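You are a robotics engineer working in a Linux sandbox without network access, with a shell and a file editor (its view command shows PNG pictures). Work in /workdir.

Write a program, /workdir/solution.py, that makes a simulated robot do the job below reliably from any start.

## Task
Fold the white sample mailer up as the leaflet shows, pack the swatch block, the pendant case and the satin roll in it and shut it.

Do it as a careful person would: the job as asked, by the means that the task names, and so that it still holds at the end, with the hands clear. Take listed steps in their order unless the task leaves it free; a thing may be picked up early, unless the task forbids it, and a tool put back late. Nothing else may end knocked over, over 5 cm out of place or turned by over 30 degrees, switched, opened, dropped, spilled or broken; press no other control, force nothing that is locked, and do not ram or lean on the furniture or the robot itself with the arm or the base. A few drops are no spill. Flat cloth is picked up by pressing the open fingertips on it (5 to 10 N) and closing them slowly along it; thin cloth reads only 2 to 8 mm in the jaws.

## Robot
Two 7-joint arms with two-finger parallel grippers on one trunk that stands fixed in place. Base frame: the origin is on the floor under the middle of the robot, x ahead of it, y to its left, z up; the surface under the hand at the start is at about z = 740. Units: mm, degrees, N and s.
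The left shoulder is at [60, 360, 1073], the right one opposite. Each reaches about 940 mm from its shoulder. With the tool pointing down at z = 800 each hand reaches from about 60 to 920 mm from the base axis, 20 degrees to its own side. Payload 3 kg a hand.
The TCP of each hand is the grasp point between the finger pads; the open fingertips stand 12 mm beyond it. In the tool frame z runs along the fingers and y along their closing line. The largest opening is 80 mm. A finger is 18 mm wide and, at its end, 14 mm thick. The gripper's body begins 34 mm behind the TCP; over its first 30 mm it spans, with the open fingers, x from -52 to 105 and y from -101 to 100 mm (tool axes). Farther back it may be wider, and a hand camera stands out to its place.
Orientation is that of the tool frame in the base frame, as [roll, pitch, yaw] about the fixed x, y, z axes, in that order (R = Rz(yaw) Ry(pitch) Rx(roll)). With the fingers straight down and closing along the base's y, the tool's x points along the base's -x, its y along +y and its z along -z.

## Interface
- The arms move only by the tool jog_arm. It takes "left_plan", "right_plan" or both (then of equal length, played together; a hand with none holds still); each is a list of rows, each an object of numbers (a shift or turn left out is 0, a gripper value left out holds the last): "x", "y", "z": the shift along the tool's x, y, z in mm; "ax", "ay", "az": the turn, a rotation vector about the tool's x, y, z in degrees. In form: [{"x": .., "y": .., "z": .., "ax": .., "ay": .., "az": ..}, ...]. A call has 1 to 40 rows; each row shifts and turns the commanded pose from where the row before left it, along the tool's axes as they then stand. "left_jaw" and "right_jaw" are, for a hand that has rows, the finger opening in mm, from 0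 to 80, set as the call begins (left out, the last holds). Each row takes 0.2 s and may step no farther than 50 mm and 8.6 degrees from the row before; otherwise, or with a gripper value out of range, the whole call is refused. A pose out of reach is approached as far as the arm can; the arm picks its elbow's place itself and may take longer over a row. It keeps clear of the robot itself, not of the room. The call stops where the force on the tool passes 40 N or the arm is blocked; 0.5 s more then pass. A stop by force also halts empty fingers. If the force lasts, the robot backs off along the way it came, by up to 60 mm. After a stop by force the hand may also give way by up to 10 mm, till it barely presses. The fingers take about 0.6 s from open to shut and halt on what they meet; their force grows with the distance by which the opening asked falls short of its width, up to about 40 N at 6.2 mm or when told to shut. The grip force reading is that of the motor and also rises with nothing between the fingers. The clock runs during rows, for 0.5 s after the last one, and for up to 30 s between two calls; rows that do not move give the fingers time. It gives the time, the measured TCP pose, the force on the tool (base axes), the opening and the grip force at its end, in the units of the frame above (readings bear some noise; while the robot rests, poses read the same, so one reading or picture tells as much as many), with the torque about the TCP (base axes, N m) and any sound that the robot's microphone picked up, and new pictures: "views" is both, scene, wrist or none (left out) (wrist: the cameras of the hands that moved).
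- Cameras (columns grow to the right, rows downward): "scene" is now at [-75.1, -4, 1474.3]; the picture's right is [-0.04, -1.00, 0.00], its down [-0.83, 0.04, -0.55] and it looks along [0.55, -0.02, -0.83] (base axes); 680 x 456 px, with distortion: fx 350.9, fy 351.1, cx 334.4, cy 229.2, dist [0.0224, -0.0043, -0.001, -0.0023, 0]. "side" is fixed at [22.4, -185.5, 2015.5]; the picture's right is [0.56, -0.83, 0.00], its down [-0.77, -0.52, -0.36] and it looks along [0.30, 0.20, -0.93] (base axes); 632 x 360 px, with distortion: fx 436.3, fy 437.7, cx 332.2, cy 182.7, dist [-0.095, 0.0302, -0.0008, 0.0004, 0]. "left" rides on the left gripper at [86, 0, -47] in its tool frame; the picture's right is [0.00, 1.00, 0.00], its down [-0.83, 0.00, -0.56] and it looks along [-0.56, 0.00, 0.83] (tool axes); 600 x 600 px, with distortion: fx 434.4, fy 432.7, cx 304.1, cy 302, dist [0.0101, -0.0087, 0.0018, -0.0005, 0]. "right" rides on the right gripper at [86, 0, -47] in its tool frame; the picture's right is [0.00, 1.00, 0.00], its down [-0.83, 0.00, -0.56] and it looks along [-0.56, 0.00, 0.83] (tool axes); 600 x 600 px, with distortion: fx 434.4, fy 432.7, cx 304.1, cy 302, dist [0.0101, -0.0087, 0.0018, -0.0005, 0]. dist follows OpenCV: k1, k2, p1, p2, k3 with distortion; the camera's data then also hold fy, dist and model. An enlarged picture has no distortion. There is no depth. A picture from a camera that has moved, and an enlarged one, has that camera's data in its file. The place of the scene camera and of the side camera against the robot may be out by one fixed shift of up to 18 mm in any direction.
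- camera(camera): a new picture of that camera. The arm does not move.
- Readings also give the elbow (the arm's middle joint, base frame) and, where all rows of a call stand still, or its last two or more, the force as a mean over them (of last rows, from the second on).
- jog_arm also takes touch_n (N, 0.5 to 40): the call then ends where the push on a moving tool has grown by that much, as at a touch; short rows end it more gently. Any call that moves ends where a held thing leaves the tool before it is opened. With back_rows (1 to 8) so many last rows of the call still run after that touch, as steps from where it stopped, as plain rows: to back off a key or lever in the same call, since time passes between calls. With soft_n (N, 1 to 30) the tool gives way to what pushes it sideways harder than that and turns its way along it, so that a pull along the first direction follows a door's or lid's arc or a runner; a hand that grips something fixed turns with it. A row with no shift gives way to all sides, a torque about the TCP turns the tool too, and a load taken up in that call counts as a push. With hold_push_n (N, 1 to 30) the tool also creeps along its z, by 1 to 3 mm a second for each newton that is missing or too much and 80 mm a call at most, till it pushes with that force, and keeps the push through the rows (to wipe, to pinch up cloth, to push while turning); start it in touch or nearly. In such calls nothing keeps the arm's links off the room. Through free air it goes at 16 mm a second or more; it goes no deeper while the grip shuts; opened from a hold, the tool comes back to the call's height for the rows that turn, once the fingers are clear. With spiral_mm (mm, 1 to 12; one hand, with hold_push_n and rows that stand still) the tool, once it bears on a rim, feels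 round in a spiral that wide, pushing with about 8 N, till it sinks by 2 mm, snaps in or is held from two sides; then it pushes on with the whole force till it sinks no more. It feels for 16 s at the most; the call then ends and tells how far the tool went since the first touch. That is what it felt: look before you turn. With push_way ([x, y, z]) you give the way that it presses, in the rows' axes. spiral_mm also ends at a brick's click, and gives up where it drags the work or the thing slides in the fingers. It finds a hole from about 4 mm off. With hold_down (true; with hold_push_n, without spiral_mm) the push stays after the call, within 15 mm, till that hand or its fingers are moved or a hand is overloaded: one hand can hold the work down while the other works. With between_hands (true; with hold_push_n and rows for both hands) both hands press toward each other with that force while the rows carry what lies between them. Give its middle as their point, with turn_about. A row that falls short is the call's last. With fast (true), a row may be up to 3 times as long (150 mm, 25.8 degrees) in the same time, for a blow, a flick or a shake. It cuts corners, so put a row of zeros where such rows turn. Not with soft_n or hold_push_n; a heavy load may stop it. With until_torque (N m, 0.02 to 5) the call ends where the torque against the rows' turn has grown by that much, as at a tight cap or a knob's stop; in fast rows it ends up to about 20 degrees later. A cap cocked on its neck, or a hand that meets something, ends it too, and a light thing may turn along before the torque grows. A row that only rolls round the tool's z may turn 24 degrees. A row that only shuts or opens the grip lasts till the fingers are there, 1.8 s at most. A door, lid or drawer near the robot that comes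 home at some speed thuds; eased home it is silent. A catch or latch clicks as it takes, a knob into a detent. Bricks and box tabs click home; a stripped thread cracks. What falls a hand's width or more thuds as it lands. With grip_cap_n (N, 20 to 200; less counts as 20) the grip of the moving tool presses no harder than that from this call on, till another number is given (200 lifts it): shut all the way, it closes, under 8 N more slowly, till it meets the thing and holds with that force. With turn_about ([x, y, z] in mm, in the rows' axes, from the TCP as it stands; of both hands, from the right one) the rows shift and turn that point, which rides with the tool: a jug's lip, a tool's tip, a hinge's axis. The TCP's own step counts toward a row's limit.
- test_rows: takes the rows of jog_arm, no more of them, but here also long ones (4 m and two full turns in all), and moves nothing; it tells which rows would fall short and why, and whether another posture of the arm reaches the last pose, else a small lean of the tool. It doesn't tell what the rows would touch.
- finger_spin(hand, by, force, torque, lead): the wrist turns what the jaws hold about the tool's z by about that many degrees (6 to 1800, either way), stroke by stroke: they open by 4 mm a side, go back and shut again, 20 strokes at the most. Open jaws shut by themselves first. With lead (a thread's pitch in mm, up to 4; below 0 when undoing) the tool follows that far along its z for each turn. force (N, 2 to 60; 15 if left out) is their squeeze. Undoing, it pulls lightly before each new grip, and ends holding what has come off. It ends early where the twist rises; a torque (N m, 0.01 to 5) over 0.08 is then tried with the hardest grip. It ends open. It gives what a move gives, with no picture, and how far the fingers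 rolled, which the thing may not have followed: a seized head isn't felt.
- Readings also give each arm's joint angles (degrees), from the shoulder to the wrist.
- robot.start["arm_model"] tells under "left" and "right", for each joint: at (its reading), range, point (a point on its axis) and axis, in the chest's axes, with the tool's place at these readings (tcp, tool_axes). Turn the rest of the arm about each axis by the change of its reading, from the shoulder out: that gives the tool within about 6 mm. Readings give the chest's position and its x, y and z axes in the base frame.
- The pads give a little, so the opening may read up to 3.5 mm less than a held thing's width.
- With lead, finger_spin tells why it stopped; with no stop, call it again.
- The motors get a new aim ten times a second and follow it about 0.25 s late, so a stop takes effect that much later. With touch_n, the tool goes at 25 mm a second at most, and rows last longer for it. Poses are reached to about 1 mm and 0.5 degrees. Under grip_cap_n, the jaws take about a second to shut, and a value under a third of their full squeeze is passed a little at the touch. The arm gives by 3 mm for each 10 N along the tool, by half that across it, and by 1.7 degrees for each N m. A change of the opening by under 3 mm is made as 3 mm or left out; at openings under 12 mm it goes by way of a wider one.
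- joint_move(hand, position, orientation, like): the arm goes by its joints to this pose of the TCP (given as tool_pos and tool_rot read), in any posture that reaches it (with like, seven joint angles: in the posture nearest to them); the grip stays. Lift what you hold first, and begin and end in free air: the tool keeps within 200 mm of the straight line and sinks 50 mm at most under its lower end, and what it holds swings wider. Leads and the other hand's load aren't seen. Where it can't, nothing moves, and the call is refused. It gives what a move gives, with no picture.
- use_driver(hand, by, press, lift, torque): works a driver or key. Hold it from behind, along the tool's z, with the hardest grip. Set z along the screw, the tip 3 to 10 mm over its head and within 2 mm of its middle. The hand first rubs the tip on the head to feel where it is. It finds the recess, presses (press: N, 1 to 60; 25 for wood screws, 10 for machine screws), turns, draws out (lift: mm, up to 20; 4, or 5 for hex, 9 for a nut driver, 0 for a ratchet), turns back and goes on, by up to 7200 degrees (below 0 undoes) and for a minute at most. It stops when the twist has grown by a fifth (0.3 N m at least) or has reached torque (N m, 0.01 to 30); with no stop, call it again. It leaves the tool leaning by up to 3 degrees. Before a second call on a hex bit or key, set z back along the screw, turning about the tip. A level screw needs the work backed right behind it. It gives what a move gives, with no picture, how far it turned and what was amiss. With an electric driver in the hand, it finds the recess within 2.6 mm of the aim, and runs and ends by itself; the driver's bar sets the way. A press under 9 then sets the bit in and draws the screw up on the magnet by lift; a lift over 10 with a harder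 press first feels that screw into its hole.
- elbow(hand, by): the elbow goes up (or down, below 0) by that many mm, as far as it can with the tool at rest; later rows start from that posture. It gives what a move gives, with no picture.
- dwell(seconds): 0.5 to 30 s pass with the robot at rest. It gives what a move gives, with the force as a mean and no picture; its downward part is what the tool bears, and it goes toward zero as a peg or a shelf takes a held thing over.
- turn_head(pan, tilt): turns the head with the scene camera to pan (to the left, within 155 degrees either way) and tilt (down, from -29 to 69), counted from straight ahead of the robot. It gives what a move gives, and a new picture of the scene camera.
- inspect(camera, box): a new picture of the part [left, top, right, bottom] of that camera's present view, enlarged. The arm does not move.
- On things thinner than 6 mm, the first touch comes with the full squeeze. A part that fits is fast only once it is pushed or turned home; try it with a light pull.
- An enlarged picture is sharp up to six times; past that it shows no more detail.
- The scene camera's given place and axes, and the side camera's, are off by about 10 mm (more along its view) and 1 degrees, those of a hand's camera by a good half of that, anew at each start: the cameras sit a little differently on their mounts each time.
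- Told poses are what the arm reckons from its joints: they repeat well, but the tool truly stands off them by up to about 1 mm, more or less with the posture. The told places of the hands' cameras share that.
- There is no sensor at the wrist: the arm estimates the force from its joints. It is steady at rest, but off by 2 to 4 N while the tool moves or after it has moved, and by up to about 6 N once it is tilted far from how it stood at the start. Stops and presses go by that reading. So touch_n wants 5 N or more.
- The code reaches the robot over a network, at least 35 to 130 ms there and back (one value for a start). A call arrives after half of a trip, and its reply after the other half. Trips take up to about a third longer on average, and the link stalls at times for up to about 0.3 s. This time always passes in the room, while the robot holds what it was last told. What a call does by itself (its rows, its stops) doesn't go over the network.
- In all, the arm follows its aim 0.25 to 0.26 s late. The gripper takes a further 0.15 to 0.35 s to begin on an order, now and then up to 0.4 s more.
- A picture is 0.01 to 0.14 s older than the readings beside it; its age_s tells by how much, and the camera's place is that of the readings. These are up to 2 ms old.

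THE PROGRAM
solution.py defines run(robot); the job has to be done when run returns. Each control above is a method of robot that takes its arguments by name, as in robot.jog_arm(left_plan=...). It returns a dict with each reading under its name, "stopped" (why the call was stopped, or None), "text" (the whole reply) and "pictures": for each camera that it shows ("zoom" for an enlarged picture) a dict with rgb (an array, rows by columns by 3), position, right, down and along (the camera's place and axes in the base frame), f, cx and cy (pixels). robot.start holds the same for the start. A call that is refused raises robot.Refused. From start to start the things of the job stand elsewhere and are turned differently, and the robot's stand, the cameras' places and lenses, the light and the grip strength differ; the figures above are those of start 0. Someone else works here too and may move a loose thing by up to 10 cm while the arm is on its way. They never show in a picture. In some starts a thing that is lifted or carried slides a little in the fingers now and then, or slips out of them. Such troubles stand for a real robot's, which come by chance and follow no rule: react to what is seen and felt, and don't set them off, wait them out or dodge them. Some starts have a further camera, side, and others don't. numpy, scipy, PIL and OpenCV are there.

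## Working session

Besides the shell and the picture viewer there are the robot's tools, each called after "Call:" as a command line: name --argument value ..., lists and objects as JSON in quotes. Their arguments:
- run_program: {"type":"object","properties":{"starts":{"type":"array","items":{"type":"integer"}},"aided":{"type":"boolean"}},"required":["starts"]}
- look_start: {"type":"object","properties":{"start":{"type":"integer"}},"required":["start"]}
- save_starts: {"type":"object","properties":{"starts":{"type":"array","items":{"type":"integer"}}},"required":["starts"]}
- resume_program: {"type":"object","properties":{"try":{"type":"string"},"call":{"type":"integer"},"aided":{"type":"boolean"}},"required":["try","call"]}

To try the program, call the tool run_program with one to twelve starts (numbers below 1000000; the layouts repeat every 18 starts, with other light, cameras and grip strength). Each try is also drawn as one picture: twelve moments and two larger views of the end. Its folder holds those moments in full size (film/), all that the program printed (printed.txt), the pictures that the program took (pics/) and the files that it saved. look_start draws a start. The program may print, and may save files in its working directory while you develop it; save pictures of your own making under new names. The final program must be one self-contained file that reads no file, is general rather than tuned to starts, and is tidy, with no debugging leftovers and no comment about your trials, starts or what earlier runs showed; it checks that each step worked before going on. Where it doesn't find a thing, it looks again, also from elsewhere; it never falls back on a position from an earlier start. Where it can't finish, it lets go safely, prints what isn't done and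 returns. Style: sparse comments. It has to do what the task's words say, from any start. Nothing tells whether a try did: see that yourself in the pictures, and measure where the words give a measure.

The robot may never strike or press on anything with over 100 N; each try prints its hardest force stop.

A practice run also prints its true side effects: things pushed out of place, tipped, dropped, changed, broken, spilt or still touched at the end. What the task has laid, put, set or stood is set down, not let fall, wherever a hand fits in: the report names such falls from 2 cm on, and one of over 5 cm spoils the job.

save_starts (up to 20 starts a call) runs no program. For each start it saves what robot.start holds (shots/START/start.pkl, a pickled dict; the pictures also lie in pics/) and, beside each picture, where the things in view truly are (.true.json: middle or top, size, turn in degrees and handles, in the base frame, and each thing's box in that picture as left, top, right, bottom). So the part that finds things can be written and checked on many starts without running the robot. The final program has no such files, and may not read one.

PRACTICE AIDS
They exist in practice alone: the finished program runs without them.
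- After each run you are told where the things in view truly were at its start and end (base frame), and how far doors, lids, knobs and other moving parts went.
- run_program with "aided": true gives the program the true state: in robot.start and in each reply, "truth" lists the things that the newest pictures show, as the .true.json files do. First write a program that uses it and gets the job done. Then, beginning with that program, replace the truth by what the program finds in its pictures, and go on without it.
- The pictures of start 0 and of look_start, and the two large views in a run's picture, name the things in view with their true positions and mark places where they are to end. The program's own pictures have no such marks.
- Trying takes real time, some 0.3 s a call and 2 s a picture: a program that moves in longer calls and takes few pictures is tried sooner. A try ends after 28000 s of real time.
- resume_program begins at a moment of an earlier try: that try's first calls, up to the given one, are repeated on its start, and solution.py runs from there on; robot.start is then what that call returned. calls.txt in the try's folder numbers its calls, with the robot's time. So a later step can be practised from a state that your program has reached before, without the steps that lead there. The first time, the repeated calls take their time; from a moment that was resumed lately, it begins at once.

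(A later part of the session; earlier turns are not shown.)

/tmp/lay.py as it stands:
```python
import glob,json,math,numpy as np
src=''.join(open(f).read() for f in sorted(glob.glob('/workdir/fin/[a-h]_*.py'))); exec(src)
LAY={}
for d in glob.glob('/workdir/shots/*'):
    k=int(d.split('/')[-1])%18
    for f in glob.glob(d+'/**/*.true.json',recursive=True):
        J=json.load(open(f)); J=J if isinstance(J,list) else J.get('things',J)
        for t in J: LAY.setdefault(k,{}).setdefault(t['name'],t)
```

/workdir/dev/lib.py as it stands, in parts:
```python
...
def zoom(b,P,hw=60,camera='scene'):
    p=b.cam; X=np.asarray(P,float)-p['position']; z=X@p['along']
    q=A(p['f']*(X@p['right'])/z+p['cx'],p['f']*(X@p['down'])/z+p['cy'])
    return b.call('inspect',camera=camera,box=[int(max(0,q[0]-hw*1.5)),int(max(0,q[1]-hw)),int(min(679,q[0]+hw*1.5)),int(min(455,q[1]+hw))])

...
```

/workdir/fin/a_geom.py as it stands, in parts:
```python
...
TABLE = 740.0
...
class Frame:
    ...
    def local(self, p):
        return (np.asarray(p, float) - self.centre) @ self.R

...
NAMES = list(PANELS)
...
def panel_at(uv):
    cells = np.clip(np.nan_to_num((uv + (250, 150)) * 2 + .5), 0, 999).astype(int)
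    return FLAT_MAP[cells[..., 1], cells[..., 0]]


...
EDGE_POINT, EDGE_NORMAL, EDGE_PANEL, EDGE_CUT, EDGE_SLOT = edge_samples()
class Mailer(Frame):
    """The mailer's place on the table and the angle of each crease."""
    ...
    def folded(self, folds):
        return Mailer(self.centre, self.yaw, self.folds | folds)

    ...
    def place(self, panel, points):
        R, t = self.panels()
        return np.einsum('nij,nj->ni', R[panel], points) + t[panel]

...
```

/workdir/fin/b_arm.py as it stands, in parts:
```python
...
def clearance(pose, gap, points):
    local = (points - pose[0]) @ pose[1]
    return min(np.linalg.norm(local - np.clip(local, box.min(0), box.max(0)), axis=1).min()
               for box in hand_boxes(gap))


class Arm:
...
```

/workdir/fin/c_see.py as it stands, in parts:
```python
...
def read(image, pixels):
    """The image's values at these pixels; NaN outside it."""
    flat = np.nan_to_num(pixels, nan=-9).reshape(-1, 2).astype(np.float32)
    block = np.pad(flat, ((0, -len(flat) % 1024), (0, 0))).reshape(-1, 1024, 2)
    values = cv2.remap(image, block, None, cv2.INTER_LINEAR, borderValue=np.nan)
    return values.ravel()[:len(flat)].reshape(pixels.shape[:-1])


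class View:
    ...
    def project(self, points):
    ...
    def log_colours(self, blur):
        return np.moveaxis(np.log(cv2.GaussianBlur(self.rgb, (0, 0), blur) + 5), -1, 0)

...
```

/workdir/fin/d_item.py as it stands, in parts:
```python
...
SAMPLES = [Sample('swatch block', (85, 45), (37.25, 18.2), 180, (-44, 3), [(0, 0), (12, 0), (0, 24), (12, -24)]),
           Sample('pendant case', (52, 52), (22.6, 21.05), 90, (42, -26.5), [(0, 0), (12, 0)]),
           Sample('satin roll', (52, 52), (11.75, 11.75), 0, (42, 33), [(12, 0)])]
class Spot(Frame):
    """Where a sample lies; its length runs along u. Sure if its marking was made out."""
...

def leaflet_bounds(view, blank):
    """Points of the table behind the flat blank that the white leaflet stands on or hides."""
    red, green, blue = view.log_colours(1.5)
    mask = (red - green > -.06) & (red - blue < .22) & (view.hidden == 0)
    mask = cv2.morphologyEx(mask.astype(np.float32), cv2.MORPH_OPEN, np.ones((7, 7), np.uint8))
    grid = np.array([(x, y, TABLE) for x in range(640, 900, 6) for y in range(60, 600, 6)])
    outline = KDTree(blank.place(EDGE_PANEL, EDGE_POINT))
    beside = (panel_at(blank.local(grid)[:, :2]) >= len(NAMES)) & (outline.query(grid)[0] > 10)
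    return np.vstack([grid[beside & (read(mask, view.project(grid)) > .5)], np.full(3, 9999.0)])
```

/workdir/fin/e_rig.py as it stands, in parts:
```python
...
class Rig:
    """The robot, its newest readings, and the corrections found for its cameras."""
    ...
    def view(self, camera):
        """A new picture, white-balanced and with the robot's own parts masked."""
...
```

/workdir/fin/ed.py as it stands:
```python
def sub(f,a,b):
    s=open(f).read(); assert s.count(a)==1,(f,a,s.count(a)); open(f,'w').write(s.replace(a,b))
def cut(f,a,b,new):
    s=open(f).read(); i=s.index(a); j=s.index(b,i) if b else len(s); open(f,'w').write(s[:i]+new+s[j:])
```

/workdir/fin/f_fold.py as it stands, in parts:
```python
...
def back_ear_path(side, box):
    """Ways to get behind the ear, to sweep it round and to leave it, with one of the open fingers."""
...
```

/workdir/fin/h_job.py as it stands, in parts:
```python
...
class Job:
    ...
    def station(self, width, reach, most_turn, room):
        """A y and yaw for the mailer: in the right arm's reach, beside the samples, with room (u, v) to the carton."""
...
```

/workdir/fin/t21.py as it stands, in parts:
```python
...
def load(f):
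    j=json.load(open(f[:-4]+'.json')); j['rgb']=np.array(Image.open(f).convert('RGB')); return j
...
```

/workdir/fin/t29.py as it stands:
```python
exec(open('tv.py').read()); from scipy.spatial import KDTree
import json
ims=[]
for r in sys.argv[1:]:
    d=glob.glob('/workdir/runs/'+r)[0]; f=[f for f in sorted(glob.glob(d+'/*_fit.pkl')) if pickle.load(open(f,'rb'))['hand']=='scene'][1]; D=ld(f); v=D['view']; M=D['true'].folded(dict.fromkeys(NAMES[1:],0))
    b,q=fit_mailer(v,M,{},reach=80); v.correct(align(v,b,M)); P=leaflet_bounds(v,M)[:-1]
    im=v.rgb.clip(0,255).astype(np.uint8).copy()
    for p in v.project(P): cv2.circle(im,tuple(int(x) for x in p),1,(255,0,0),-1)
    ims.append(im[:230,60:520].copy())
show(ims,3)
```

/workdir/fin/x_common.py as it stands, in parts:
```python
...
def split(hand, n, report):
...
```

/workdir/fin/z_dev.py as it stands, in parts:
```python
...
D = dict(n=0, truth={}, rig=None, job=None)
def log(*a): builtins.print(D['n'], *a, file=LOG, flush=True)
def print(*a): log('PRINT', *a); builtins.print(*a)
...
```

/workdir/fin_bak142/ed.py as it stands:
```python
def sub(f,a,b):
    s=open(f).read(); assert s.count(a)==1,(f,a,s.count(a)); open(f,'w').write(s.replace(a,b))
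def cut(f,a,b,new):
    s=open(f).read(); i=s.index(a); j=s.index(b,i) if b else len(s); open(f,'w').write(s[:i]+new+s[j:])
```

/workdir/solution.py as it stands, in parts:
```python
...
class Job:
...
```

View /workdir/pics/a.png

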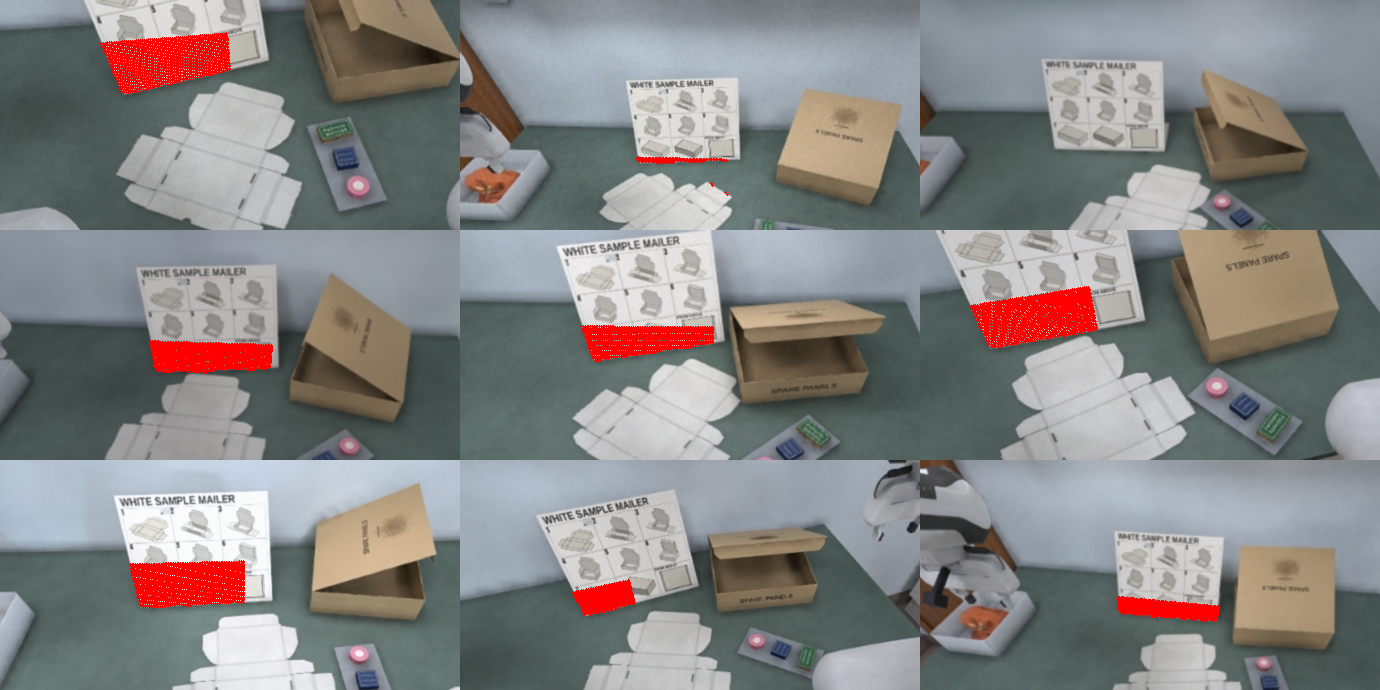

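```bash
cd /workdir/fin; cat > /tmp/e.py <<'E'
from ed import *
cut('d_item.py','def leaflet_bounds',"\n\n\n",'''def leaflet_bounds(view, blank):
    """Points of the table behind the flat blank that the white leaflet stands on or hides."""
    red, green, blue = view.log_colours(1.5)
    pale = ((red - green > -.06) & (red - blue < .22) & (view.hidden == 0)).astype(np.float32)
    grid = np.array([[(x, y, TABLE) for y in range(-100, 600, 6)] for x in range(620, 1100, 6)])
    outline = KDTree(blank.place(EDGE_PANEL, EDGE_POINT))
    beside = (panel_at(blank.local(grid)[..., :2]) >= len(NAMES)) & (outline.query(grid)[0] > 12)
    mask = (beside & (read(pale, view.project(grid)) > .5)).astype(np.uint8)
    patch = cv2.connectedComponents(cv2.morphologyEx(mask, cv2.MORPH_OPEN, np.ones((3, 3), np.uint8)))[1]
    large = np.bincount(patch.ravel()) > 400
    return np.vstack([grid[(patch > 0) & large[patch]], np.full(3, 9999.0)])''')
E
PYTHONPATH=. python3 /tmp/e.py; python3 t29.py 141_start26 142_start35 142_start40 141_start25 140_start20 142_start37 142_start33 141_start30 142_start32; python3 t28.py
```

```text
0 5 [  1   0   0   0  47 134  88 164] [4774    0    0    0   47  134   89  164]
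1 5 [908   0  20   8  24 149  62 165] [5298    0   24   16   24  151   64  169]
2 5 [2676    0   60    0  999   76   80  178] [4311    0   68    0  999   76   81  182]
3 5 [918   0   0   0  51 116  48 201] [3720    0    0    0   51  116   48  201]
4 5 [  1   0   0   0 999 999  11 250] [1128    0    0    0  999  999   12  250]
5 5 [1032    0    0    0   39  161  172  204] [3530    0    0    0   39  161  172  204]
6 5 [2186    0    0    0   59  189   87  178] [4034    0    0    0   59  189   87  178]
7 5 [1859    0    0    0  999  134   97  178] [4941    0   40   16  999  134  105  178]
8 5 [2394    0   76    0   22  186  101  140] [4719    0   80    0   26  186  101  144]
9 5 [  1   0   0   0  65 999 148 249] [2200    0    0    0   65  999  148  249]
10 6 [  1   0   0   0  25 172 125 205] [3315    0    4    0   27  172  125  206]
11 6 [909   0   0   0 999 150 101 181] [3881    0    0    0  999  150  101  181]
12 6 [  1   0   0   0   9 999 118 220] [2258    0   20    0   21  999  118  229]
13 6 [2208    0    0    0   68  999   78  188] [3758    0    0    0   68  999   78  188]
14 6 [964   0   0   0  73 999  74 184] [3930    0    0    0   73  999   74  184]
15 6 [1710    0   12    0   21  124  106  160] [5693    0   12    0   21  124  106  160]
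16 6 [1372    0    0    0  999  196  103  198] [3191    0    0    0  999  196  103  198]
17 6 [1346    0    0    0  999  999  175  256] [2676    0    0    0  999  999  175  256]
```

View /workdir/pics/a.png

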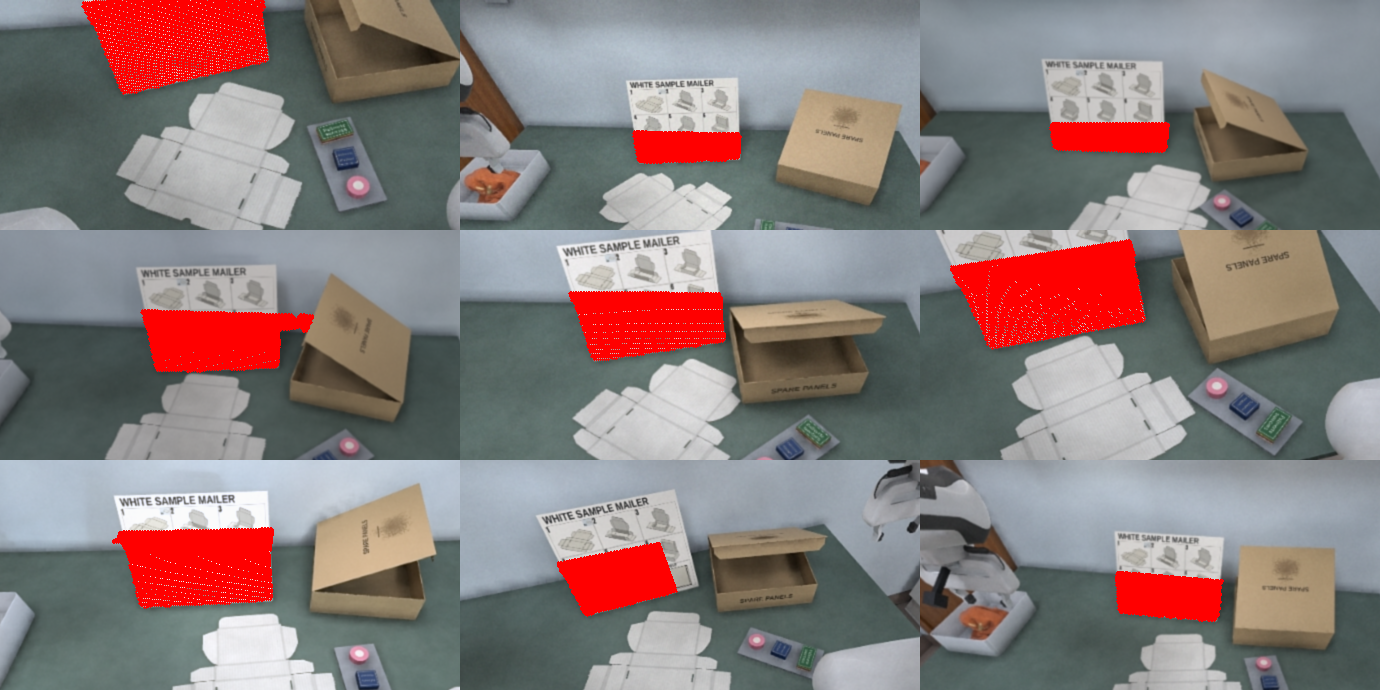

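```bash
cd /workdir/runs/142_start32; grep -E ' > |GRIP' log.txt | tr '\n' ';' | cut -c1-900; python3 - <<'E'
import glob,pickle
for f in sorted(glob.glob('*.pkl')):
    d=pickle.load(open(f,'rb')); t=d['truth'].get('mailing box lid'); print(f[:3],t and (t['n'],t['now']),end=' ')
import cv2,numpy as np
fs=sorted(glob.glob('pics/*scene.png')); print(fs)
ims=[cv2.imread(f)[30:260,300:600] for f in fs[6:12]]
cv2.imwrite('/tmp/cmp.png',np.vstack([np.hstack(ims[:3]),np.hstack(ims[3:])]))
E
```

```text
21 > raise_front;21 > pin_for_front left right;32 > fold_front left right;52 > raise_back;52 > carry 165 -15;67 > pin_for_back right;75 > fold_back left right;106 > lock_right;106 > carry 227 -90;121 > pin_side right;131 > fold_ears left;145 > pin_ears left;167 > fold_ears right;181 > roll_side right;208 > seat_side right 2;219 > unpin_ears left;230 > lock_left;230 > clamp_side right;242 > roll_side left;269 > seat_side left 4;291 > pack_all;291 > carry 200 -90;291 > pack swatch block;292 GRIP swatch right 108 0 0 61 -5 room 8.0;298 > pick;306 > set_down;315 > carry 200 -90;315 > pack pendant case;316 GRIP pendan right 188 0 0 68 0 room 8.0;322 > pick;330 > set_down;339 > carry 200 -90;339 > pack satin roll;340 GRIP satin  right 177 12 0 68 0 room 8.0;346 > pick;354 > set_down;363 > bend_wings;363 > carry 200 -90;378 > hold_lid right;384 > fold_wing left;404 > hold_lid left;411 > fold_wi
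004 (2, 25.6) 006 (2, 25.6) 017 (10, 25.6) 032 (10, 25.6) 051 (10, 25.6) 066 (10, 25.6) 075 (10, 25.6) 105 (10, 25.6) 120 (10, 25.6) 131 (10, 25.6) 145 (10, 25.6) 167 (10, 25.6) 181 (10, 25.6) 228 (10, 25.6) 242 (10, 25.6) 289 (10, 25.6) 296 (10, 25.6) 298 (10, 25.6) 305 (10, 25.6) 314 (10, 25.6) 314 (10, 25.6) 329 (327, 23.2) 338 (327, 23.2) 338 (327, 23.2) 353 (351, 23.2) 362 (351, 23.2) 362 (351, 23.2) 377 (351, 23.2) 438 (351, 23.2) 476 (351, 23.2) ['pics/000_scene.png', 'pics/004_scene.png', 'pics/020_scene.png', 'pics/021_scene.png', 'pics/022_scene.png', 'pics/023_scene.png', 'pics/024_scene.png', 'pics/038_scene.png', 'pics/094_scene.png', 'pics/334_scene.png', 'pics/347_scene.png', 'pics/358_scene.png', 'pics/371_scene.png', 'pics/382_scene.png', 'pics/395_scene.png']
```

View /tmp/cmp.png

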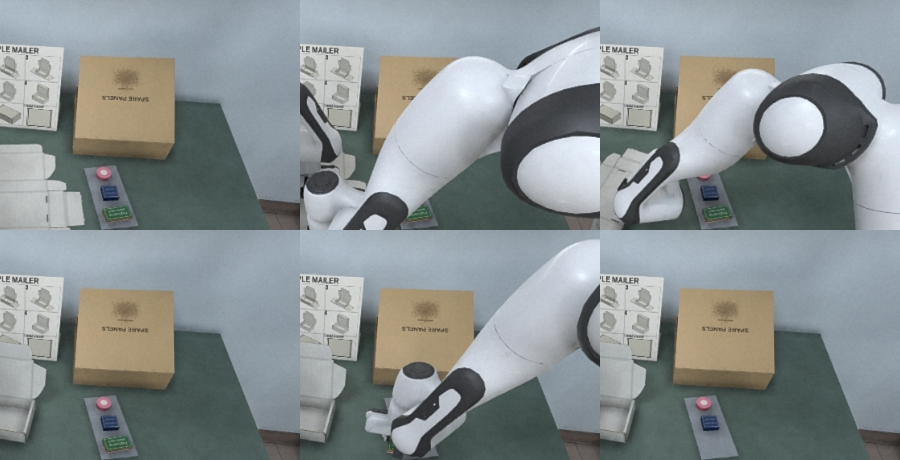

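```bash
cd /workdir/fin; cat > x1.py <<'E'
_c2 = Rig.call
def call2(self, name, **k):
    r = _c2(self, name, **k)
    if name in ('joint_move', 'jog_arm') and D['n'] > 100 and (name == 'joint_move' or D['n'] % 8 == 0):
        z = self.robot.inspect(camera='scene', box=[380, 80, 480, 180])
        log('PROBE', name, k.get('hand'), [(t['name'], t.get('now'), t['centre']) for t in z.get('truth') or [] if 'mailing' in t['name']], np.round(self.now['right_tool_pos']), np.round(self.now['right_elbow']))
    return r
Rig.call = call2
E
./mk extra=x1.py last=lock_left
```

```text
(no output)
```

Call:
run_program --starts '[32]' --aided true

```text
start 32: the program ran to its end; ended at 561 s after 341 calls; force stops 2, the hardest at 40 N; side effects: none; picture: runs/143_start32/film.png
truly, at the start (base frame, mm): white sample mailer middle [397.0, 158.0, 741.0], turned -80.0 degrees; swatch block middle [416.0, -168.0, 758.0], turned 108.0 degrees; white sample mailer inside top [401.0, 159.0, 743.0], turned -80.0 degrees; pendant case middle [498.0, -146.0, 758.0], turned 101.0 degrees; satin roll middle [580.0, -124.0, 758.0], turned 105.0 degrees; mailing box lid middle [854.0, -173.0, 900.0], turned to 25.6 degrees (shut 0.0, open 125.0); sample board middle [498.0, -146.0, 744.0], turned 105.0 degrees; white sample mailer left back ear middle [470.0, 309.0, 741.0], turned to 0.0 degrees (shut 90.0, open 0.0); white sample mailer left lid wing middle [572.0, 306.0, 741.0], turned to 0.0 degrees (shut 90.0, open 0.0); white sample mailer back wall middle [494.0, 175.0, 741.0], turned to -0.0 degrees (shut 90.0, open 0.0); white sample mailer lid middle [589.0, 191.0, 741.0], turned to 0.0 degrees (shut 90.0, open 0.0); white sample mailer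 left outer wall middle [375.0, 291.0, 741.0], turned to 0.0 degrees (shut 90.0, open 0.0); white sample mailer left wall top middle [370.0, 321.0, 741.0], turned to 0.0 degrees (shut 90.0, open 0.0); white sample mailer left inner wall middle [365.0, 350.0, 741.0], turned to 0.0 degrees (shut 90.0, open 0.0); white sample mailer tuck flap middle [681.0, 206.0, 741.0], turned to -0.0 degrees (shut 90.0, open 0.0); white sample mailer right inner wall middle [430.0, -33.0, 741.0], turned to 0.0 degrees (shut 90.0, open 0.0)
truly, at the end (base frame, mm): white sample mailer middle [472.0, 235.0, 741.0], turned -96.0 degrees; swatch block middle [416.0, -168.0, 758.0], turned 108.0 degrees; white sample mailer inside top [476.0, 234.0, 743.0], turned -96.0 degrees; pendant case middle [498.0, -146.0, 758.0], turned 101.0 degrees; satin roll middle [580.0, -124.0, 758.0], turned 105.0 degrees; white sample mailer left lid wing middle [574.0, 342.0, 865.0], turned to 0.1 degrees (shut 90.0, open 0.0); white sample mailer left wall top middle [482.0, 339.0, 794.0], turned to 93.4 degrees (shut 90.0, open 0.0); white sample mailer left front ear middle [442.0, 343.0, 767.0], turned to 89.6 degrees (shut 90.0, open 0.0); white sample mailer left outer wall middle [482.0, 343.0, 768.0], turned to 89.5 degrees (shut 90.0, open 0.0); white sample mailer left inner wall middle [481.0, 336.0, 768.0], turned to 85.9 degrees (shut 90.0, open 0.0); white sample mailer left back ear middle [521.0, 336.0, 767.0], turned to 89.6 degrees (shut 90.0, open 0.0); white sample mailer tuck flap middle [588.0, 223.0, 951.0], turned to -1.0 degrees (shut 90.0, open 0.0)
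truly, parts that move: mailing box lid turns from 0 (shut) to 125 (open) degrees: 25.6 at the start, 25.6 to 25.6 on the way, 25.6 at the end; white sample mailer left back ear turns from 90 (shut) to 0 (open) degrees: 0 at the start, -0.8 to 171.2 on the way, 89.6 at the end; white sample mailer left lid wing turns from 90 (shut) to 0 (open) degrees: 0 at the start, 0 to 0.2 on the way, 0.1 at the end; white sample mailer back wall turns from 90 (shut) to 0 (open) degrees: -0 at the start, -0 to 133.6 on the way, 90.1 at the end; white sample mailer lid turns from 90 (shut) to 0 (open) degrees: 0 at the start, -30.7 to 25.8 on the way, -16.3 at the end; white sample mailer left outer wall turns from 90 (shut) to 0 (open) degrees: 0 at the start, 0 to 90.5 on the way, 89.5 at the end; white sample mailer left wall top turns from 90 (shut) to 0 (open) degrees: 0 at the start, 0 to 98.8 on the way, 93.4 at the end; white sample mailer left inner wall turns from 90 (shut) to 0 (open) degrees: 0 at the start, 0 to 108 on the way, 85.9 at the end
The mailer is folded, packed and shut.
```

```bash
cd /workdir/runs; sed -n '100,292p' 142_start32/calls.txt | grep -v jog_arm | cut -c1-170 | head -50; ../fin/sm 143; grep -c . 142_start32/calls.txt; grep PROBE 143_start32/log.txt | head -3
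```

```text
101 194.0 s joint_move
103 197.7 s joint_move
104 200.4 s joint_move
105 200.6 s camera
106 204.6 s joint_move
108 210.4 s joint_move
118 236.3 s joint_move
119 238.1 s joint_move
120 238.2 s camera
121 241.3 s joint_move
123 246.3 s joint_move
129 256.9 s joint_move
131 258.0 s camera
134 264.2 s joint_move
143 296.4 s joint_move
145 297.4 s camera
148 303.4 s joint_move
165 332.4 s joint_move
167 333.5 s camera
170 342.9 s joint_move
179 375.2 s joint_move
181 376.3 s camera
184 383.4 s joint_move
223 439.9 s joint_move
225 444.9 s joint_move
226 447.6 s joint_move
228 448.9 s camera
230 453.1 s joint_move
232 458.5 s joint_move
240 473.2 s joint_move
242 474.3 s camera
245 481.2 s joint_move
284 540.4 s joint_move
286 545.3 s joint_move
287 548.4 s joint_move
289 549.5 s camera
291 553.2 s joint_move
292 553.3 s camera
143_start32 minq 0.71 lastq [0.8] 293 END lid=-16 tuck=-1 Lw=0 Rw=0 Li=86 Ri=88 [407, -14, 18] [376, 66, 18] [346, 145, 18]
     95 fold_back left: LEANT ['the left forearm leant on something, up to 6 N']
     210 seat_side right: STOP row 4 (left hand): F at 40 N (the readings
     278 seat_side left: STOP row 1 (left hand): F at 40 N (the readings
478
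101 PROBE joint_move left [] [424. 112. 874.] [ 206. -233. 1336.]
103 PROBE joint_move right [] [ 380. -581. 1100.] [ -37. -356. 1385.]
104 PROBE joint_move left [] [ 381. -579. 1100.] [ -36. -356. 1385.]
```

```bash
cd /workdir; printf 'def run(robot):\n    print([(t["name"], t.get("now")) for t in robot.camera(camera="scene").get("truth", []) if "mailing" in t["name"]])\n' > solution.py
```

```text
(no output)
```

Call:
resume_program --try "142_start32" --call 182 --aided true

```text
start 32: the program ran to its end; ended at 380 s after 1 calls; force stops 0; side effects: sample mailer left front ear is still touched; sample mailer left back ear is still touched; sample mailer lid is still touched; picture: runs/144_start32/film.png
truly, at the start (base frame, mm): white sample mailer middle [397.0, 158.0, 741.0], turned -80.0 degrees; swatch block middle [416.0, -168.0, 758.0], turned 108.0 degrees; white sample mailer inside top [401.0, 159.0, 743.0], turned -80.0 degrees; pendant case middle [498.0, -146.0, 758.0], turned 101.0 degrees; satin roll middle [580.0, -124.0, 758.0], turned 105.0 degrees; mailing box lid middle [854.0, -173.0, 900.0], turned to 25.6 degrees (shut 0.0, open 125.0); sample board middle [498.0, -146.0, 744.0], turned 105.0 degrees; white sample mailer left back ear middle [470.0, 309.0, 741.0], turned to 0.0 degrees (shut 90.0, open 0.0); white sample mailer left lid wing middle [572.0, 306.0, 741.0], turned to 0.0 degrees (shut 90.0, open 0.0); white sample mailer back wall middle [494.0, 175.0, 741.0], turned to -0.0 degrees (shut 90.0, open 0.0); white sample mailer lid middle [589.0, 191.0, 741.0], turned to 0.0 degrees (shut 90.0, open 0.0); white sample mailer left outer wall middle [375.0, 291.0, 741.0], turned to 0.0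 degrees (shut 90.0, open 0.0); white sample mailer left wall top middle [370.0, 321.0, 741.0], turned to 0.0 degrees (shut 90.0, open 0.0); white sample mailer left inner wall middle [365.0, 350.0, 741.0], turned to 0.0 degrees (shut 90.0, open 0.0); white sample mailer tuck flap middle [681.0, 206.0, 741.0], turned to -0.0 degrees (shut 90.0, open 0.0); white sample mailer right inner wall middle [430.0, -33.0, 741.0], turned to 0.0 degrees (shut 90.0, open 0.0)
truly, at the end (base frame, mm): white sample mailer middle [459.0, 226.0, 741.0], turned -91.0 degrees; swatch block middle [416.0, -168.0, 758.0], turned 108.0 degrees; white sample mailer inside top [463.0, 226.0, 743.0], turned -91.0 degrees; pendant case middle [498.0, -146.0, 758.0], turned 101.0 degrees; satin roll middle [580.0, -124.0, 758.0], turned 105.0 degrees; white sample mailer left front ear middle [420.0, 325.0, 767.0], turned to 102.3 degrees (shut 90.0, open 0.0); white sample mailer left back ear middle [500.0, 323.0, 766.0], turned to 103.9 degrees (shut 90.0, open 0.0); white sample mailer left outer wall middle [460.0, 361.0, 742.0], turned to 0.1 degrees (shut 90.0, open 0.0); white sample mailer left wall top middle [461.0, 391.0, 742.0], turned to -0.0 degrees (shut 90.0, open 0.0); white sample mailer left inner wall middle [461.0, 420.0, 742.0], turned to -0.0 degrees (shut 90.0, open 0.0); white sample mailer back wall middle [530.0, 225.0, 768.0], turned to 90.9 degrees (shut 90.0, open 0.0); white sample mailer front wall middle [387.0, 227.0, 768.0], turned to 90.1 degrees (shut 90.0, open 0.0); white sample mailer left lid wing middle [573.0, 341.0, 854.0], turned to -0.1 degrees (shut 90.0, open 0.0); white sample mailer lid middle [569.0, 225.0, 852.0], turned to -35.8 degrees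 (shut 90.0, open 0.0); white sample mailer right front ear middle [418.0, 121.0, 767.0], turned to 88.8 degrees (shut 90.0, open 0.0); white sample mailer right back ear middle [497.0, 119.0, 766.0], turned to 87.8 degrees (shut 90.0, open 0.0)
truly, parts that move: mailing box lid turns from 0 (shut) to 125 (open) degrees: 25.6 at the start, 25.6 to 25.6 on the way, 25.6 at the end; white sample mailer left back ear turns from 90 (shut) to 0 (open) degrees: 0 at the start, -0.9 to 170.6 on the way, 103.9 at the end; white sample mailer left lid wing turns from 90 (shut) to 0 (open) degrees: 0 at the start, -0.1 to 0.1 on the way, -0.1 at the end; white sample mailer back wall turns from 90 (shut) to 0 (open) degrees: -0 at the start, -0 to 133.4 on the way, 90.9 at the end; white sample mailer lid turns from 90 (shut) to 0 (open) degrees: 0 at the start, -35.8 to 25.6 on the way, -35.8 at the end; white sample mailer left outer wall turns from 90 (shut) to 0 (open) degrees: 0 at the start, 0 to 0.1 on the way, 0.1 at the end; white sample mailer left wall top turns from 90 (shut) to 0 (open) degrees: 0 at the start, 0 to 0 on the way, -0 at the end; white sample mailer left inner wall turns from 90 (shut) to 0 (open) degrees: 0 at the start, 0 to 0 on the way, -0 at the end
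[]
```

Call:
resume_program --try "142_start32" --call 229

```text
start 32: the program ran to its end; ended at 451 s after 1 calls; force stops 0; side effects: none; picture: runs/145_start32/film.png
truly, at the start (base frame, mm): white sample mailer middle [397.0, 158.0, 741.0], turned -80.0 degrees; swatch block middle [416.0, -168.0, 758.0], turned 108.0 degrees; white sample mailer inside top [401.0, 159.0, 743.0], turned -80.0 degrees; pendant case middle [498.0, -146.0, 758.0], turned 101.0 degrees; satin roll middle [580.0, -124.0, 758.0], turned 105.0 degrees; mailing box lid middle [854.0, -173.0, 900.0], turned to 25.6 degrees (shut 0.0, open 125.0); sample board middle [498.0, -146.0, 744.0], turned 105.0 degrees; white sample mailer left back ear middle [470.0, 309.0, 741.0], turned to 0.0 degrees (shut 90.0, open 0.0); white sample mailer left lid wing middle [572.0, 306.0, 741.0], turned to 0.0 degrees (shut 90.0, open 0.0); white sample mailer back wall middle [494.0, 175.0, 741.0], turned to -0.0 degrees (shut 90.0, open 0.0); white sample mailer lid middle [589.0, 191.0, 741.0], turned to 0.0 degrees (shut 90.0, open 0.0); white sample mailer left outer wall middle [375.0, 291.0, 741.0], turned to 0.0 degrees (shut 90.0, open 0.0); white sample mailer left wall top middle [370.0, 321.0, 741.0], turned to 0.0 degrees (shut 90.0, open 0.0); white sample mailer left inner wall middle [365.0, 350.0, 741.0], turned to 0.0 degrees (shut 90.0, open 0.0); white sample mailer tuck flap middle [681.0, 206.0, 741.0], turned to -0.0 degrees (shut 90.0, open 0.0); white sample mailer right inner wall middle [430.0, -33.0, 741.0], turned to 0.0 degrees (shut 90.0, open 0.0)
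truly, at the end (base frame, mm): white sample mailer middle [463.0, 228.0, 741.0], turned -92.0 degrees; swatch block middle [416.0, -168.0, 758.0], turned 108.0 degrees; white sample mailer inside top [467.0, 228.0, 743.0], turned -92.0 degrees; pendant case middle [498.0, -146.0, 758.0], turned 101.0 degrees; satin roll middle [580.0, -124.0, 758.0], turned 105.0 degrees; white sample mailer right lid wing middle [557.0, 108.0, 863.0], turned to 1.2 degrees (shut 90.0, open 0.0); white sample mailer tuck flap middle [593.0, 223.0, 947.0], turned to -1.1 degrees (shut 90.0, open 0.0); white sample mailer lid middle [560.0, 225.0, 860.0], turned to -19.7 degrees (shut 90.0, open 0.0); white sample mailer right wall top middle [459.0, 123.0, 794.0], turned to 92.6 degrees (shut 90.0, open 0.0); white sample mailer right outer wall middle [459.0, 120.0, 768.0], turned to 89.5 degrees (shut 90.0, open 0.0); white sample mailer right inner wall middle [459.0, 127.0, 768.0], turned to 86.6 degrees (shut 90.0, open 0.0); white sample mailer front wall middle [392.0, 231.0, 768.0], turned to 90.7 degrees (shut 90.0, open 0.0); white sample mailer back wall middle [535.0, 226.0, 768.0], turned to 88.9 degrees (shut 90.0, open 0.0); white sample mailer left lid wing middle [566.0, 341.0, 863.0], turned to -0.1 degrees (shut 90.0, open 0.0); white sample mailer left back ear middle [507.0, 333.0, 767.0], turned to 87.8 degrees (shut 90.0, open 0.0); white sample mailer left front ear middle [428.0, 336.0, 766.0], turned to 86.4 degrees (shut 90.0, open 0.0)
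truly, parts that move: mailing box lid turns from 0 (shut) to 125 (open) degrees: 25.6 at the start, 25.6 to 25.6 on the way, 25.6 at the end; white sample mailer left back ear turns from 90 (shut) to 0 (open) degrees: 0 at the start, 0 to 105 on the way, 87.8 at the end; white sample mailer left lid wing turns from 90 (shut) to 0 (open) degrees: 0 at the start, -0.1 to 0 on the way, -0.1 at the end; white sample mailer back wall turns from 90 (shut) to 0 (open) degrees: -0 at the start, -0 to 91.4 on the way, 88.9 at the end; white sample mailer lid turns from 90 (shut) to 0 (open) degrees: 0 at the start, -35.9 to 0 on the way, -19.7 at the end; white sample mailer left outer wall turns from 90 (shut) to 0 (open) degrees: 0 at the start, 0 to 0.2 on the way, 0.2 at the end; white sample mailer left wall top turns from 90 (shut) to 0 (open) degrees: 0 at the start, 0 to 0 on the way, -0 at the end; white sample mailer left inner wall turns from 90 (shut) to 0 (open) degrees: 0 at the start, 0 to 0 on the way, -0 at the end
[]
```

Call:
resume_program --try "142_start32" --call 283

```text
start 32: the program ran to its end; ended at 538 s after 1 calls; force stops 0; side effects: none; picture: runs/146_start32/film.png
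truly, at the start (base frame, mm): white sample mailer middle [397.0, 158.0, 741.0], turned -80.0 degrees; swatch block middle [416.0, -168.0, 758.0], turned 108.0 degrees; white sample mailer inside top [401.0, 159.0, 743.0], turned -80.0 degrees; pendant case middle [498.0, -146.0, 758.0], turned 101.0 degrees; satin roll middle [580.0, -124.0, 758.0], turned 105.0 degrees; mailing box lid middle [854.0, -173.0, 900.0], turned to 25.6 degrees (shut 0.0, open 125.0); sample board middle [498.0, -146.0, 744.0], turned 105.0 degrees; white sample mailer left back ear middle [470.0, 309.0, 741.0], turned to 0.0 degrees (shut 90.0, open 0.0); white sample mailer left lid wing middle [572.0, 306.0, 741.0], turned to 0.0 degrees (shut 90.0, open 0.0); white sample mailer back wall middle [494.0, 175.0, 741.0], turned to -0.0 degrees (shut 90.0, open 0.0); white sample mailer lid middle [589.0, 191.0, 741.0], turned to 0.0 degrees (shut 90.0, open 0.0); white sample mailer left outer wall middle [375.0, 291.0, 741.0], turned to 0.0 degrees (shut 90.0, open 0.0); white sample mailer left wall top middle [370.0, 321.0, 741.0], turned to 0.0 degrees (shut 90.0, open 0.0); white sample mailer left inner wall middle [365.0, 350.0, 741.0], turned to 0.0 degrees (shut 90.0, open 0.0); white sample mailer tuck flap middle [681.0, 206.0, 741.0], turned to -0.0 degrees (shut 90.0, open 0.0); white sample mailer right inner wall middle [430.0, -33.0, 741.0], turned to 0.0 degrees (shut 90.0, open 0.0)
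truly, at the end (base frame, mm): white sample mailer middle [465.0, 230.0, 741.0], turned -93.0 degrees; swatch block middle [416.0, -168.0, 758.0], turned 108.0 degrees; white sample mailer inside top [469.0, 230.0, 743.0], turned -93.0 degrees; pendant case middle [498.0, -146.0, 758.0], turned 101.0 degrees; satin roll middle [580.0, -124.0, 758.0], turned 105.0 degrees; white sample mailer right front ear middle [421.0, 127.0, 767.0], turned to 89.6 degrees (shut 90.0, open 0.0); white sample mailer right outer wall middle [460.0, 122.0, 768.0], turned to 89.5 degrees (shut 90.0, open 0.0); white sample mailer front wall middle [394.0, 233.0, 768.0], turned to 90.4 degrees (shut 90.0, open 0.0); white sample mailer back wall middle [537.0, 227.0, 768.0], turned to 89.1 degrees (shut 90.0, open 0.0); white sample mailer right lid wing middle [557.0, 110.0, 863.0], turned to 1.1 degrees (shut 90.0, open 0.0); white sample mailer tuck flap middle [593.0, 225.0, 947.0], turned to -1.0 degrees (shut 90.0, open 0.0); white sample mailer left lid wing middle [567.0, 342.0, 863.0], turned to -0.1 degrees (shut 90.0, open 0.0); white sample mailer lid middle [561.0, 226.0, 860.0], turned to -19.2 degrees (shut 90.0, open 0.0); white sample mailer left front ear middle [430.0, 337.0, 767.0], turned to 89.6 degrees (shut 90.0, open 0.0); white sample mailer left inner wall middle [469.0, 332.0, 768.0], turned to 85.3 degrees (shut 90.0, open 0.0); white sample mailer left wall top middle [469.0, 335.0, 794.0], turned to 93.9 degrees (shut 90.0, open 0.0)
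truly, parts that move: mailing box lid turns from 0 (shut) to 125 (open) degrees: 25.6 at the start, 25.6 to 25.6 on the way, 25.6 at the end; white sample mailer left back ear turns from 90 (shut) to 0 (open) degrees: 0 at the start, 0 to 90.1 on the way, 89.6 at the end; white sample mailer left lid wing turns from 90 (shut) to 0 (open) degrees: 0 at the start, -0.1 to 0 on the way, -0.1 at the end; white sample mailer back wall turns from 90 (shut) to 0 (open) degrees: -0 at the start, -0 to 89.1 on the way, 89.1 at the end; white sample mailer lid turns from 90 (shut) to 0 (open) degrees: 0 at the start, -19.7 to 0 on the way, -19.2 at the end; white sample mailer left outer wall turns from 90 (shut) to 0 (open) degrees: 0 at the start, 0 to 90.5 on the way, 89.5 at the end; white sample mailer left wall top turns from 90 (shut) to 0 (open) degrees: 0 at the start, 0 to 99.4 on the way, 93.9 at the end; white sample mailer left inner wall turns from 90 (shut) to 0 (open) degrees: 0 at the start, 0 to 105.2 on the way, 85.3 at the end
[]
```

Call:
resume_program --try "142_start32" --call 287

```text
start 32: the program ran to its end; ended at 549 s after 1 calls; force stops 0; side effects: none; picture: runs/147_start32/film.png
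truly, at the start (base frame, mm): white sample mailer middle [397.0, 158.0, 741.0], turned -80.0 degrees; swatch block middle [416.0, -168.0, 758.0], turned 108.0 degrees; white sample mailer inside top [401.0, 159.0, 743.0], turned -80.0 degrees; pendant case middle [498.0, -146.0, 758.0], turned 101.0 degrees; satin roll middle [580.0, -124.0, 758.0], turned 105.0 degrees; mailing box lid middle [854.0, -173.0, 900.0], turned to 25.6 degrees (shut 0.0, open 125.0); sample board middle [498.0, -146.0, 744.0], turned 105.0 degrees; white sample mailer left back ear middle [470.0, 309.0, 741.0], turned to 0.0 degrees (shut 90.0, open 0.0); white sample mailer left lid wing middle [572.0, 306.0, 741.0], turned to 0.0 degrees (shut 90.0, open 0.0); white sample mailer back wall middle [494.0, 175.0, 741.0], turned to -0.0 degrees (shut 90.0, open 0.0); white sample mailer lid middle [589.0, 191.0, 741.0], turned to 0.0 degrees (shut 90.0, open 0.0); white sample mailer left outer wall middle [375.0, 291.0, 741.0], turned to 0.0 degrees (shut 90.0, open 0.0); white sample mailer left wall top middle [370.0, 321.0, 741.0], turned to 0.0 degrees (shut 90.0, open 0.0); white sample mailer left inner wall middle [365.0, 350.0, 741.0], turned to 0.0 degrees (shut 90.0, open 0.0); white sample mailer tuck flap middle [681.0, 206.0, 741.0], turned to -0.0 degrees (shut 90.0, open 0.0); white sample mailer right inner wall middle [430.0, -33.0, 741.0], turned to 0.0 degrees (shut 90.0, open 0.0)
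truly, at the end (base frame, mm): white sample mailer middle [465.0, 230.0, 741.0], turned -93.0 degrees; swatch block middle [416.0, -168.0, 758.0], turned 108.0 degrees; white sample mailer inside top [469.0, 230.0, 743.0], turned -93.0 degrees; pendant case middle [498.0, -146.0, 758.0], turned 101.0 degrees; satin roll middle [580.0, -124.0, 758.0], turned 105.0 degrees; white sample mailer left lid wing middle [567.0, 342.0, 863.0], turned to -0.1 degrees (shut 90.0, open 0.0); white sample mailer tuck flap middle [593.0, 225.0, 947.0], turned to -1.0 degrees (shut 90.0, open 0.0); white sample mailer lid middle [561.0, 226.0, 860.0], turned to -19.2 degrees (shut 90.0, open 0.0); white sample mailer left wall top middle [469.0, 335.0, 794.0], turned to 93.9 degrees (shut 90.0, open 0.0); white sample mailer left outer wall middle [470.0, 339.0, 768.0], turned to 89.5 degrees (shut 90.0, open 0.0); white sample mailer left inner wall middle [469.0, 332.0, 768.0], turned to 85.3 degrees (shut 90.0, open 0.0); white sample mailer left front ear middle [430.0, 337.0, 767.0], turned to 89.6 degrees (shut 90.0, open 0.0); white sample mailer back wall middle [537.0, 227.0, 768.0], turned to 89.1 degrees (shut 90.0, open 0.0); white sample mailer front wall middle [394.0, 233.0, 768.0], turned to 90.4 degrees (shut 90.0, open 0.0); white sample mailer right lid wing middle [557.0, 110.0, 863.0], turned to 1.1 degrees (shut 90.0, open 0.0); white sample mailer right wall top middle [460.0, 125.0, 794.0], turned to 92.9 degrees (shut 90.0, open 0.0)
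truly, parts that move: mailing box lid turns from 0 (shut) to 125 (open) degrees: 25.6 at the start, 25.6 to 25.6 on the way, 25.6 at the end; white sample mailer left back ear turns from 90 (shut) to 0 (open) degrees: 0 at the start, 0 to 0 on the way, 0 at the end; white sample mailer left lid wing turns from 90 (shut) to 0 (open) degrees: 0 at the start, -0.1 to 0 on the way, -0.1 at the end; white sample mailer back wall turns from 90 (shut) to 0 (open) degrees: -0 at the start, -0 to 89.1 on the way, 89.1 at the end; white sample mailer lid turns from 90 (shut) to 0 (open) degrees: 0 at the start, -19.2 to 0 on the way, -19.2 at the end; white sample mailer left outer wall turns from 90 (shut) to 0 (open) degrees: 0 at the start, 0 to 89.5 on the way, 89.5 at the end; white sample mailer left wall top turns from 90 (shut) to 0 (open) degrees: 0 at the start, 0 to 93.9 on the way, 93.9 at the end; white sample mailer left inner wall turns from 90 (shut) to 0 (open) degrees: 0 at the start, 0 to 85.3 on the way, 85.3 at the end
[]
```

```bash
cd /workdir/runs; python3 - <<'E'
import cv2,glob,numpy as np
fs=['142_start32/pics/024_scene.png']+[sorted(glob.glob(f'{r}_start32/pics/*scene.png'))[-1] for r in (144,145,146,147)]+['142_start32/pics/334_scene.png']
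ims=[cv2.resize(cv2.imread(f)[70:200,360:490],None,fx=1.6,fy=1.6,interpolation=cv2.INTER_CUBIC) for f in fs]
o=np.hstack(ims); o[27,::4]=(0,0,255); cv2.imwrite('/tmp/cmp.png',o)
E
```

```text
(no output)
```

View /tmp/cmp.png

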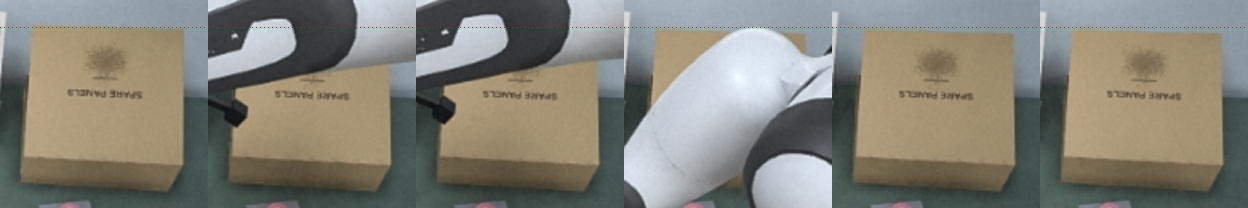

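```bash
cd /workdir/runs/143_start32; python3 - <<'E'
import cv2,glob,numpy as np
fs=sorted(glob.glob('pics/*zoom.png')); P=[l.split()[0] for l in open('log.txt') if 'PROBE' in l]
a=cv2.imread(fs[1],0); print(a.shape,len(fs),len(P)); h,w=a.shape
t=a[int(h*.42):int(h*.58),int(w*.2):int(w*.75)]
for f,n in zip(fs,P):
    r=cv2.matchTemplate(cv2.imread(f,0),t,cv2.TM_CCOEFF_NORMED); _,m,_,p=cv2.minMaxLoc(r)
    if m>.6: print(n,round(m,2),p[0]-int(w*.2),p[1]-int(h*.42),end=' | ')
E
grep ' > ' log.txt | tr '\n' ';'
```

```text
(455, 680) 48 48
103 1.0 0 0 | 104 0.97 0 0 | 106 0.97 1 0 | 108 0.75 1 0 | 118 0.97 0 0 | 119 0.97 0 0 | 121 0.98 1 0 | 123 0.7 1 0 | 164 0.97 0 0 | 168 0.96 0 0 | 178 0.92 -1 3 | 226 0.97 -1 3 | 227 0.96 -1 3 | 231 0.97 -1 3 | 232 0.97 -1 3 | 288 0.97 -1 3 | 289 0.97 -1 3 | 293 0.97 -1 3 | 21 > raise_front;21 > pin_for_front left right;32 > fold_front left right;52 > raise_back;52 > carry 166 -15;67 > pin_for_back right;75 > fold_back left right;106 > lock_right;106 > carry 227 -90;121 > pin_side right;131 > fold_ears left;145 > pin_ears left;166 > fold_ears right;180 > roll_side right;207 > seat_side right 2;220 > unpin_ears left;231 > lock_left;231 > clamp_side right;243 > roll_side left;270 > seat_side left 4;
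```

```bash
cd /workdir/fin; cat > t30.py <<'E'
exec(open('/tmp/lay.py').read())
import pickle,types
S0=pickle.load(open('/workdir/shots/0/start.pkl','rb'))
seen={}
for d in sorted(glob.glob('/workdir/runs/14[012]_*')+glob.glob('/workdir/runs/13[0-9]_*')):
    try: L=[l for l in open(d+'/states.txt') if l.split(' ',2)[1]=='lock_right']
    except Exception: continue
    if L: seen[int(d.split('start')[-1])%18]=json.loads(L[0].split(' ',2)[2])
for k,s in sorted(seen.items()):
    j=Job.__new__(Job); j.depth=s['depth']; j.carton=np.array([(*p,TABLE+w) for p in s['carton'] or [(9999,9999)] for w in range(10,240,25)])
    j.spots={x:Spot(*s['spots'][x.name]) for x in SAMPLES}; j.right=types.SimpleNamespace(arm=Arm('right',S0['arm_model']['right'],S0['chest position'],S0['chest axes']))
    o=[]
    for room in (215,235,250):
        y,yaw=j.station(275,800,10,(355,room)); b=Mailer((j.depth,y),yaw).folded({'front':90,'back':90})
        P=sum(back_ear_path(1,b),[]); o.append('%3.0f %4d %4.0f'%(y,yaw,min(clearance(p,80,j.carton) for p in P)))
    print(k,round(j.depth),' | '.join(o))
E
python3 t30.py
```

```text
0 460 200  -90   70 | 200  -90   70 | 200  -90   70
1 460 200  -90   77 | 200  -90   77 | 200  -90   77
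2 460 333  -90   32 | 333  -90   32 | 333  -90   32
3 460 200  -90   43 | 200  -90   43 | 200  -90   43
4 496 274  -90   66 | 274  -90   66 | 274  -90   66
5 460 212  -90   35 | 212  -90   35 | 212  -90   35
6 460 200  -90   63 | 200  -90   63 | 200  -90   63
7 460 300 -100   12 | 333 -100   43 | 333  -90   32
8 460 200  -90   81 | 200  -90   81 | 200  -90   81
9 460 200  -90  165 | 200  -90  165 | 200  -90  165
10 460 200  -90   99 | 200  -90   99 | 200  -90   99
11 460 231  -95   44 | 221 -100   18 | 262  -90   46
12 460 200  -90  101 | 200  -90  101 | 200  -90  101
13 460 200  -90  149 | 200  -90  149 | 200  -90  149
14 460 227  -90    0 | 227  -95   11 | 227  -95   11
15 431 200  -90   74 | 200  -90   74 | 200  -90   74
16 460 250  -90  103 | 250  -90  103 | 250  -90  103
17 533 286  -90  112 | 286  -90  112 | 286  -90  112
```

```bash
cd /workdir/fin; sed -i 's/(215,235,250)/(250,262,275)/' t30.py; python3 t30.py
```

```text
0 460 200  -90   70 | 200  -90   70 | 200  -90   70
1 460 200  -90   77 | 200  -90   77 | 200  -90   77
2 460 333  -90   32 | 333  -90   32 | 333  -90   32
3 460 200  -90   43 | 200  -90   43 | 200  -90   43
4 496 274  -90   66 | 274  -90   66 | 274  -95   63
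5 460 212  -90   35 | 212  -90   35 | 212  -90   35
6 460 200  -90   63 | 200  -90   63 | 200  -90   63
7 460 333  -90   32 | 333  -90   32 | 333  -90   32
8 460 200  -90   81 | 200  -90   81 | 200  -90   81
9 460 200  -90  165 | 200  -90  165 | 200  -90  165
10 460 200  -90   99 | 200  -90   99 | 200  -90   99
11 460 262  -90   46 | 262  -90   46 | 262  -90   46
12 460 200  -90  101 | 200  -90  101 | 200  -90  101
13 460 200  -90  149 | 200  -90  149 | 200  -90  149
14 460 227  -95   11 | 227 -100   30 | 246 -100   33
15 431 200  -90   74 | 200  -90   74 | 200  -90   74
16 460 250  -90  103 | 250  -90  103 | 250  -90  103
17 533 286  -90  112 | 286  -90  112 | 286  -90  112
```

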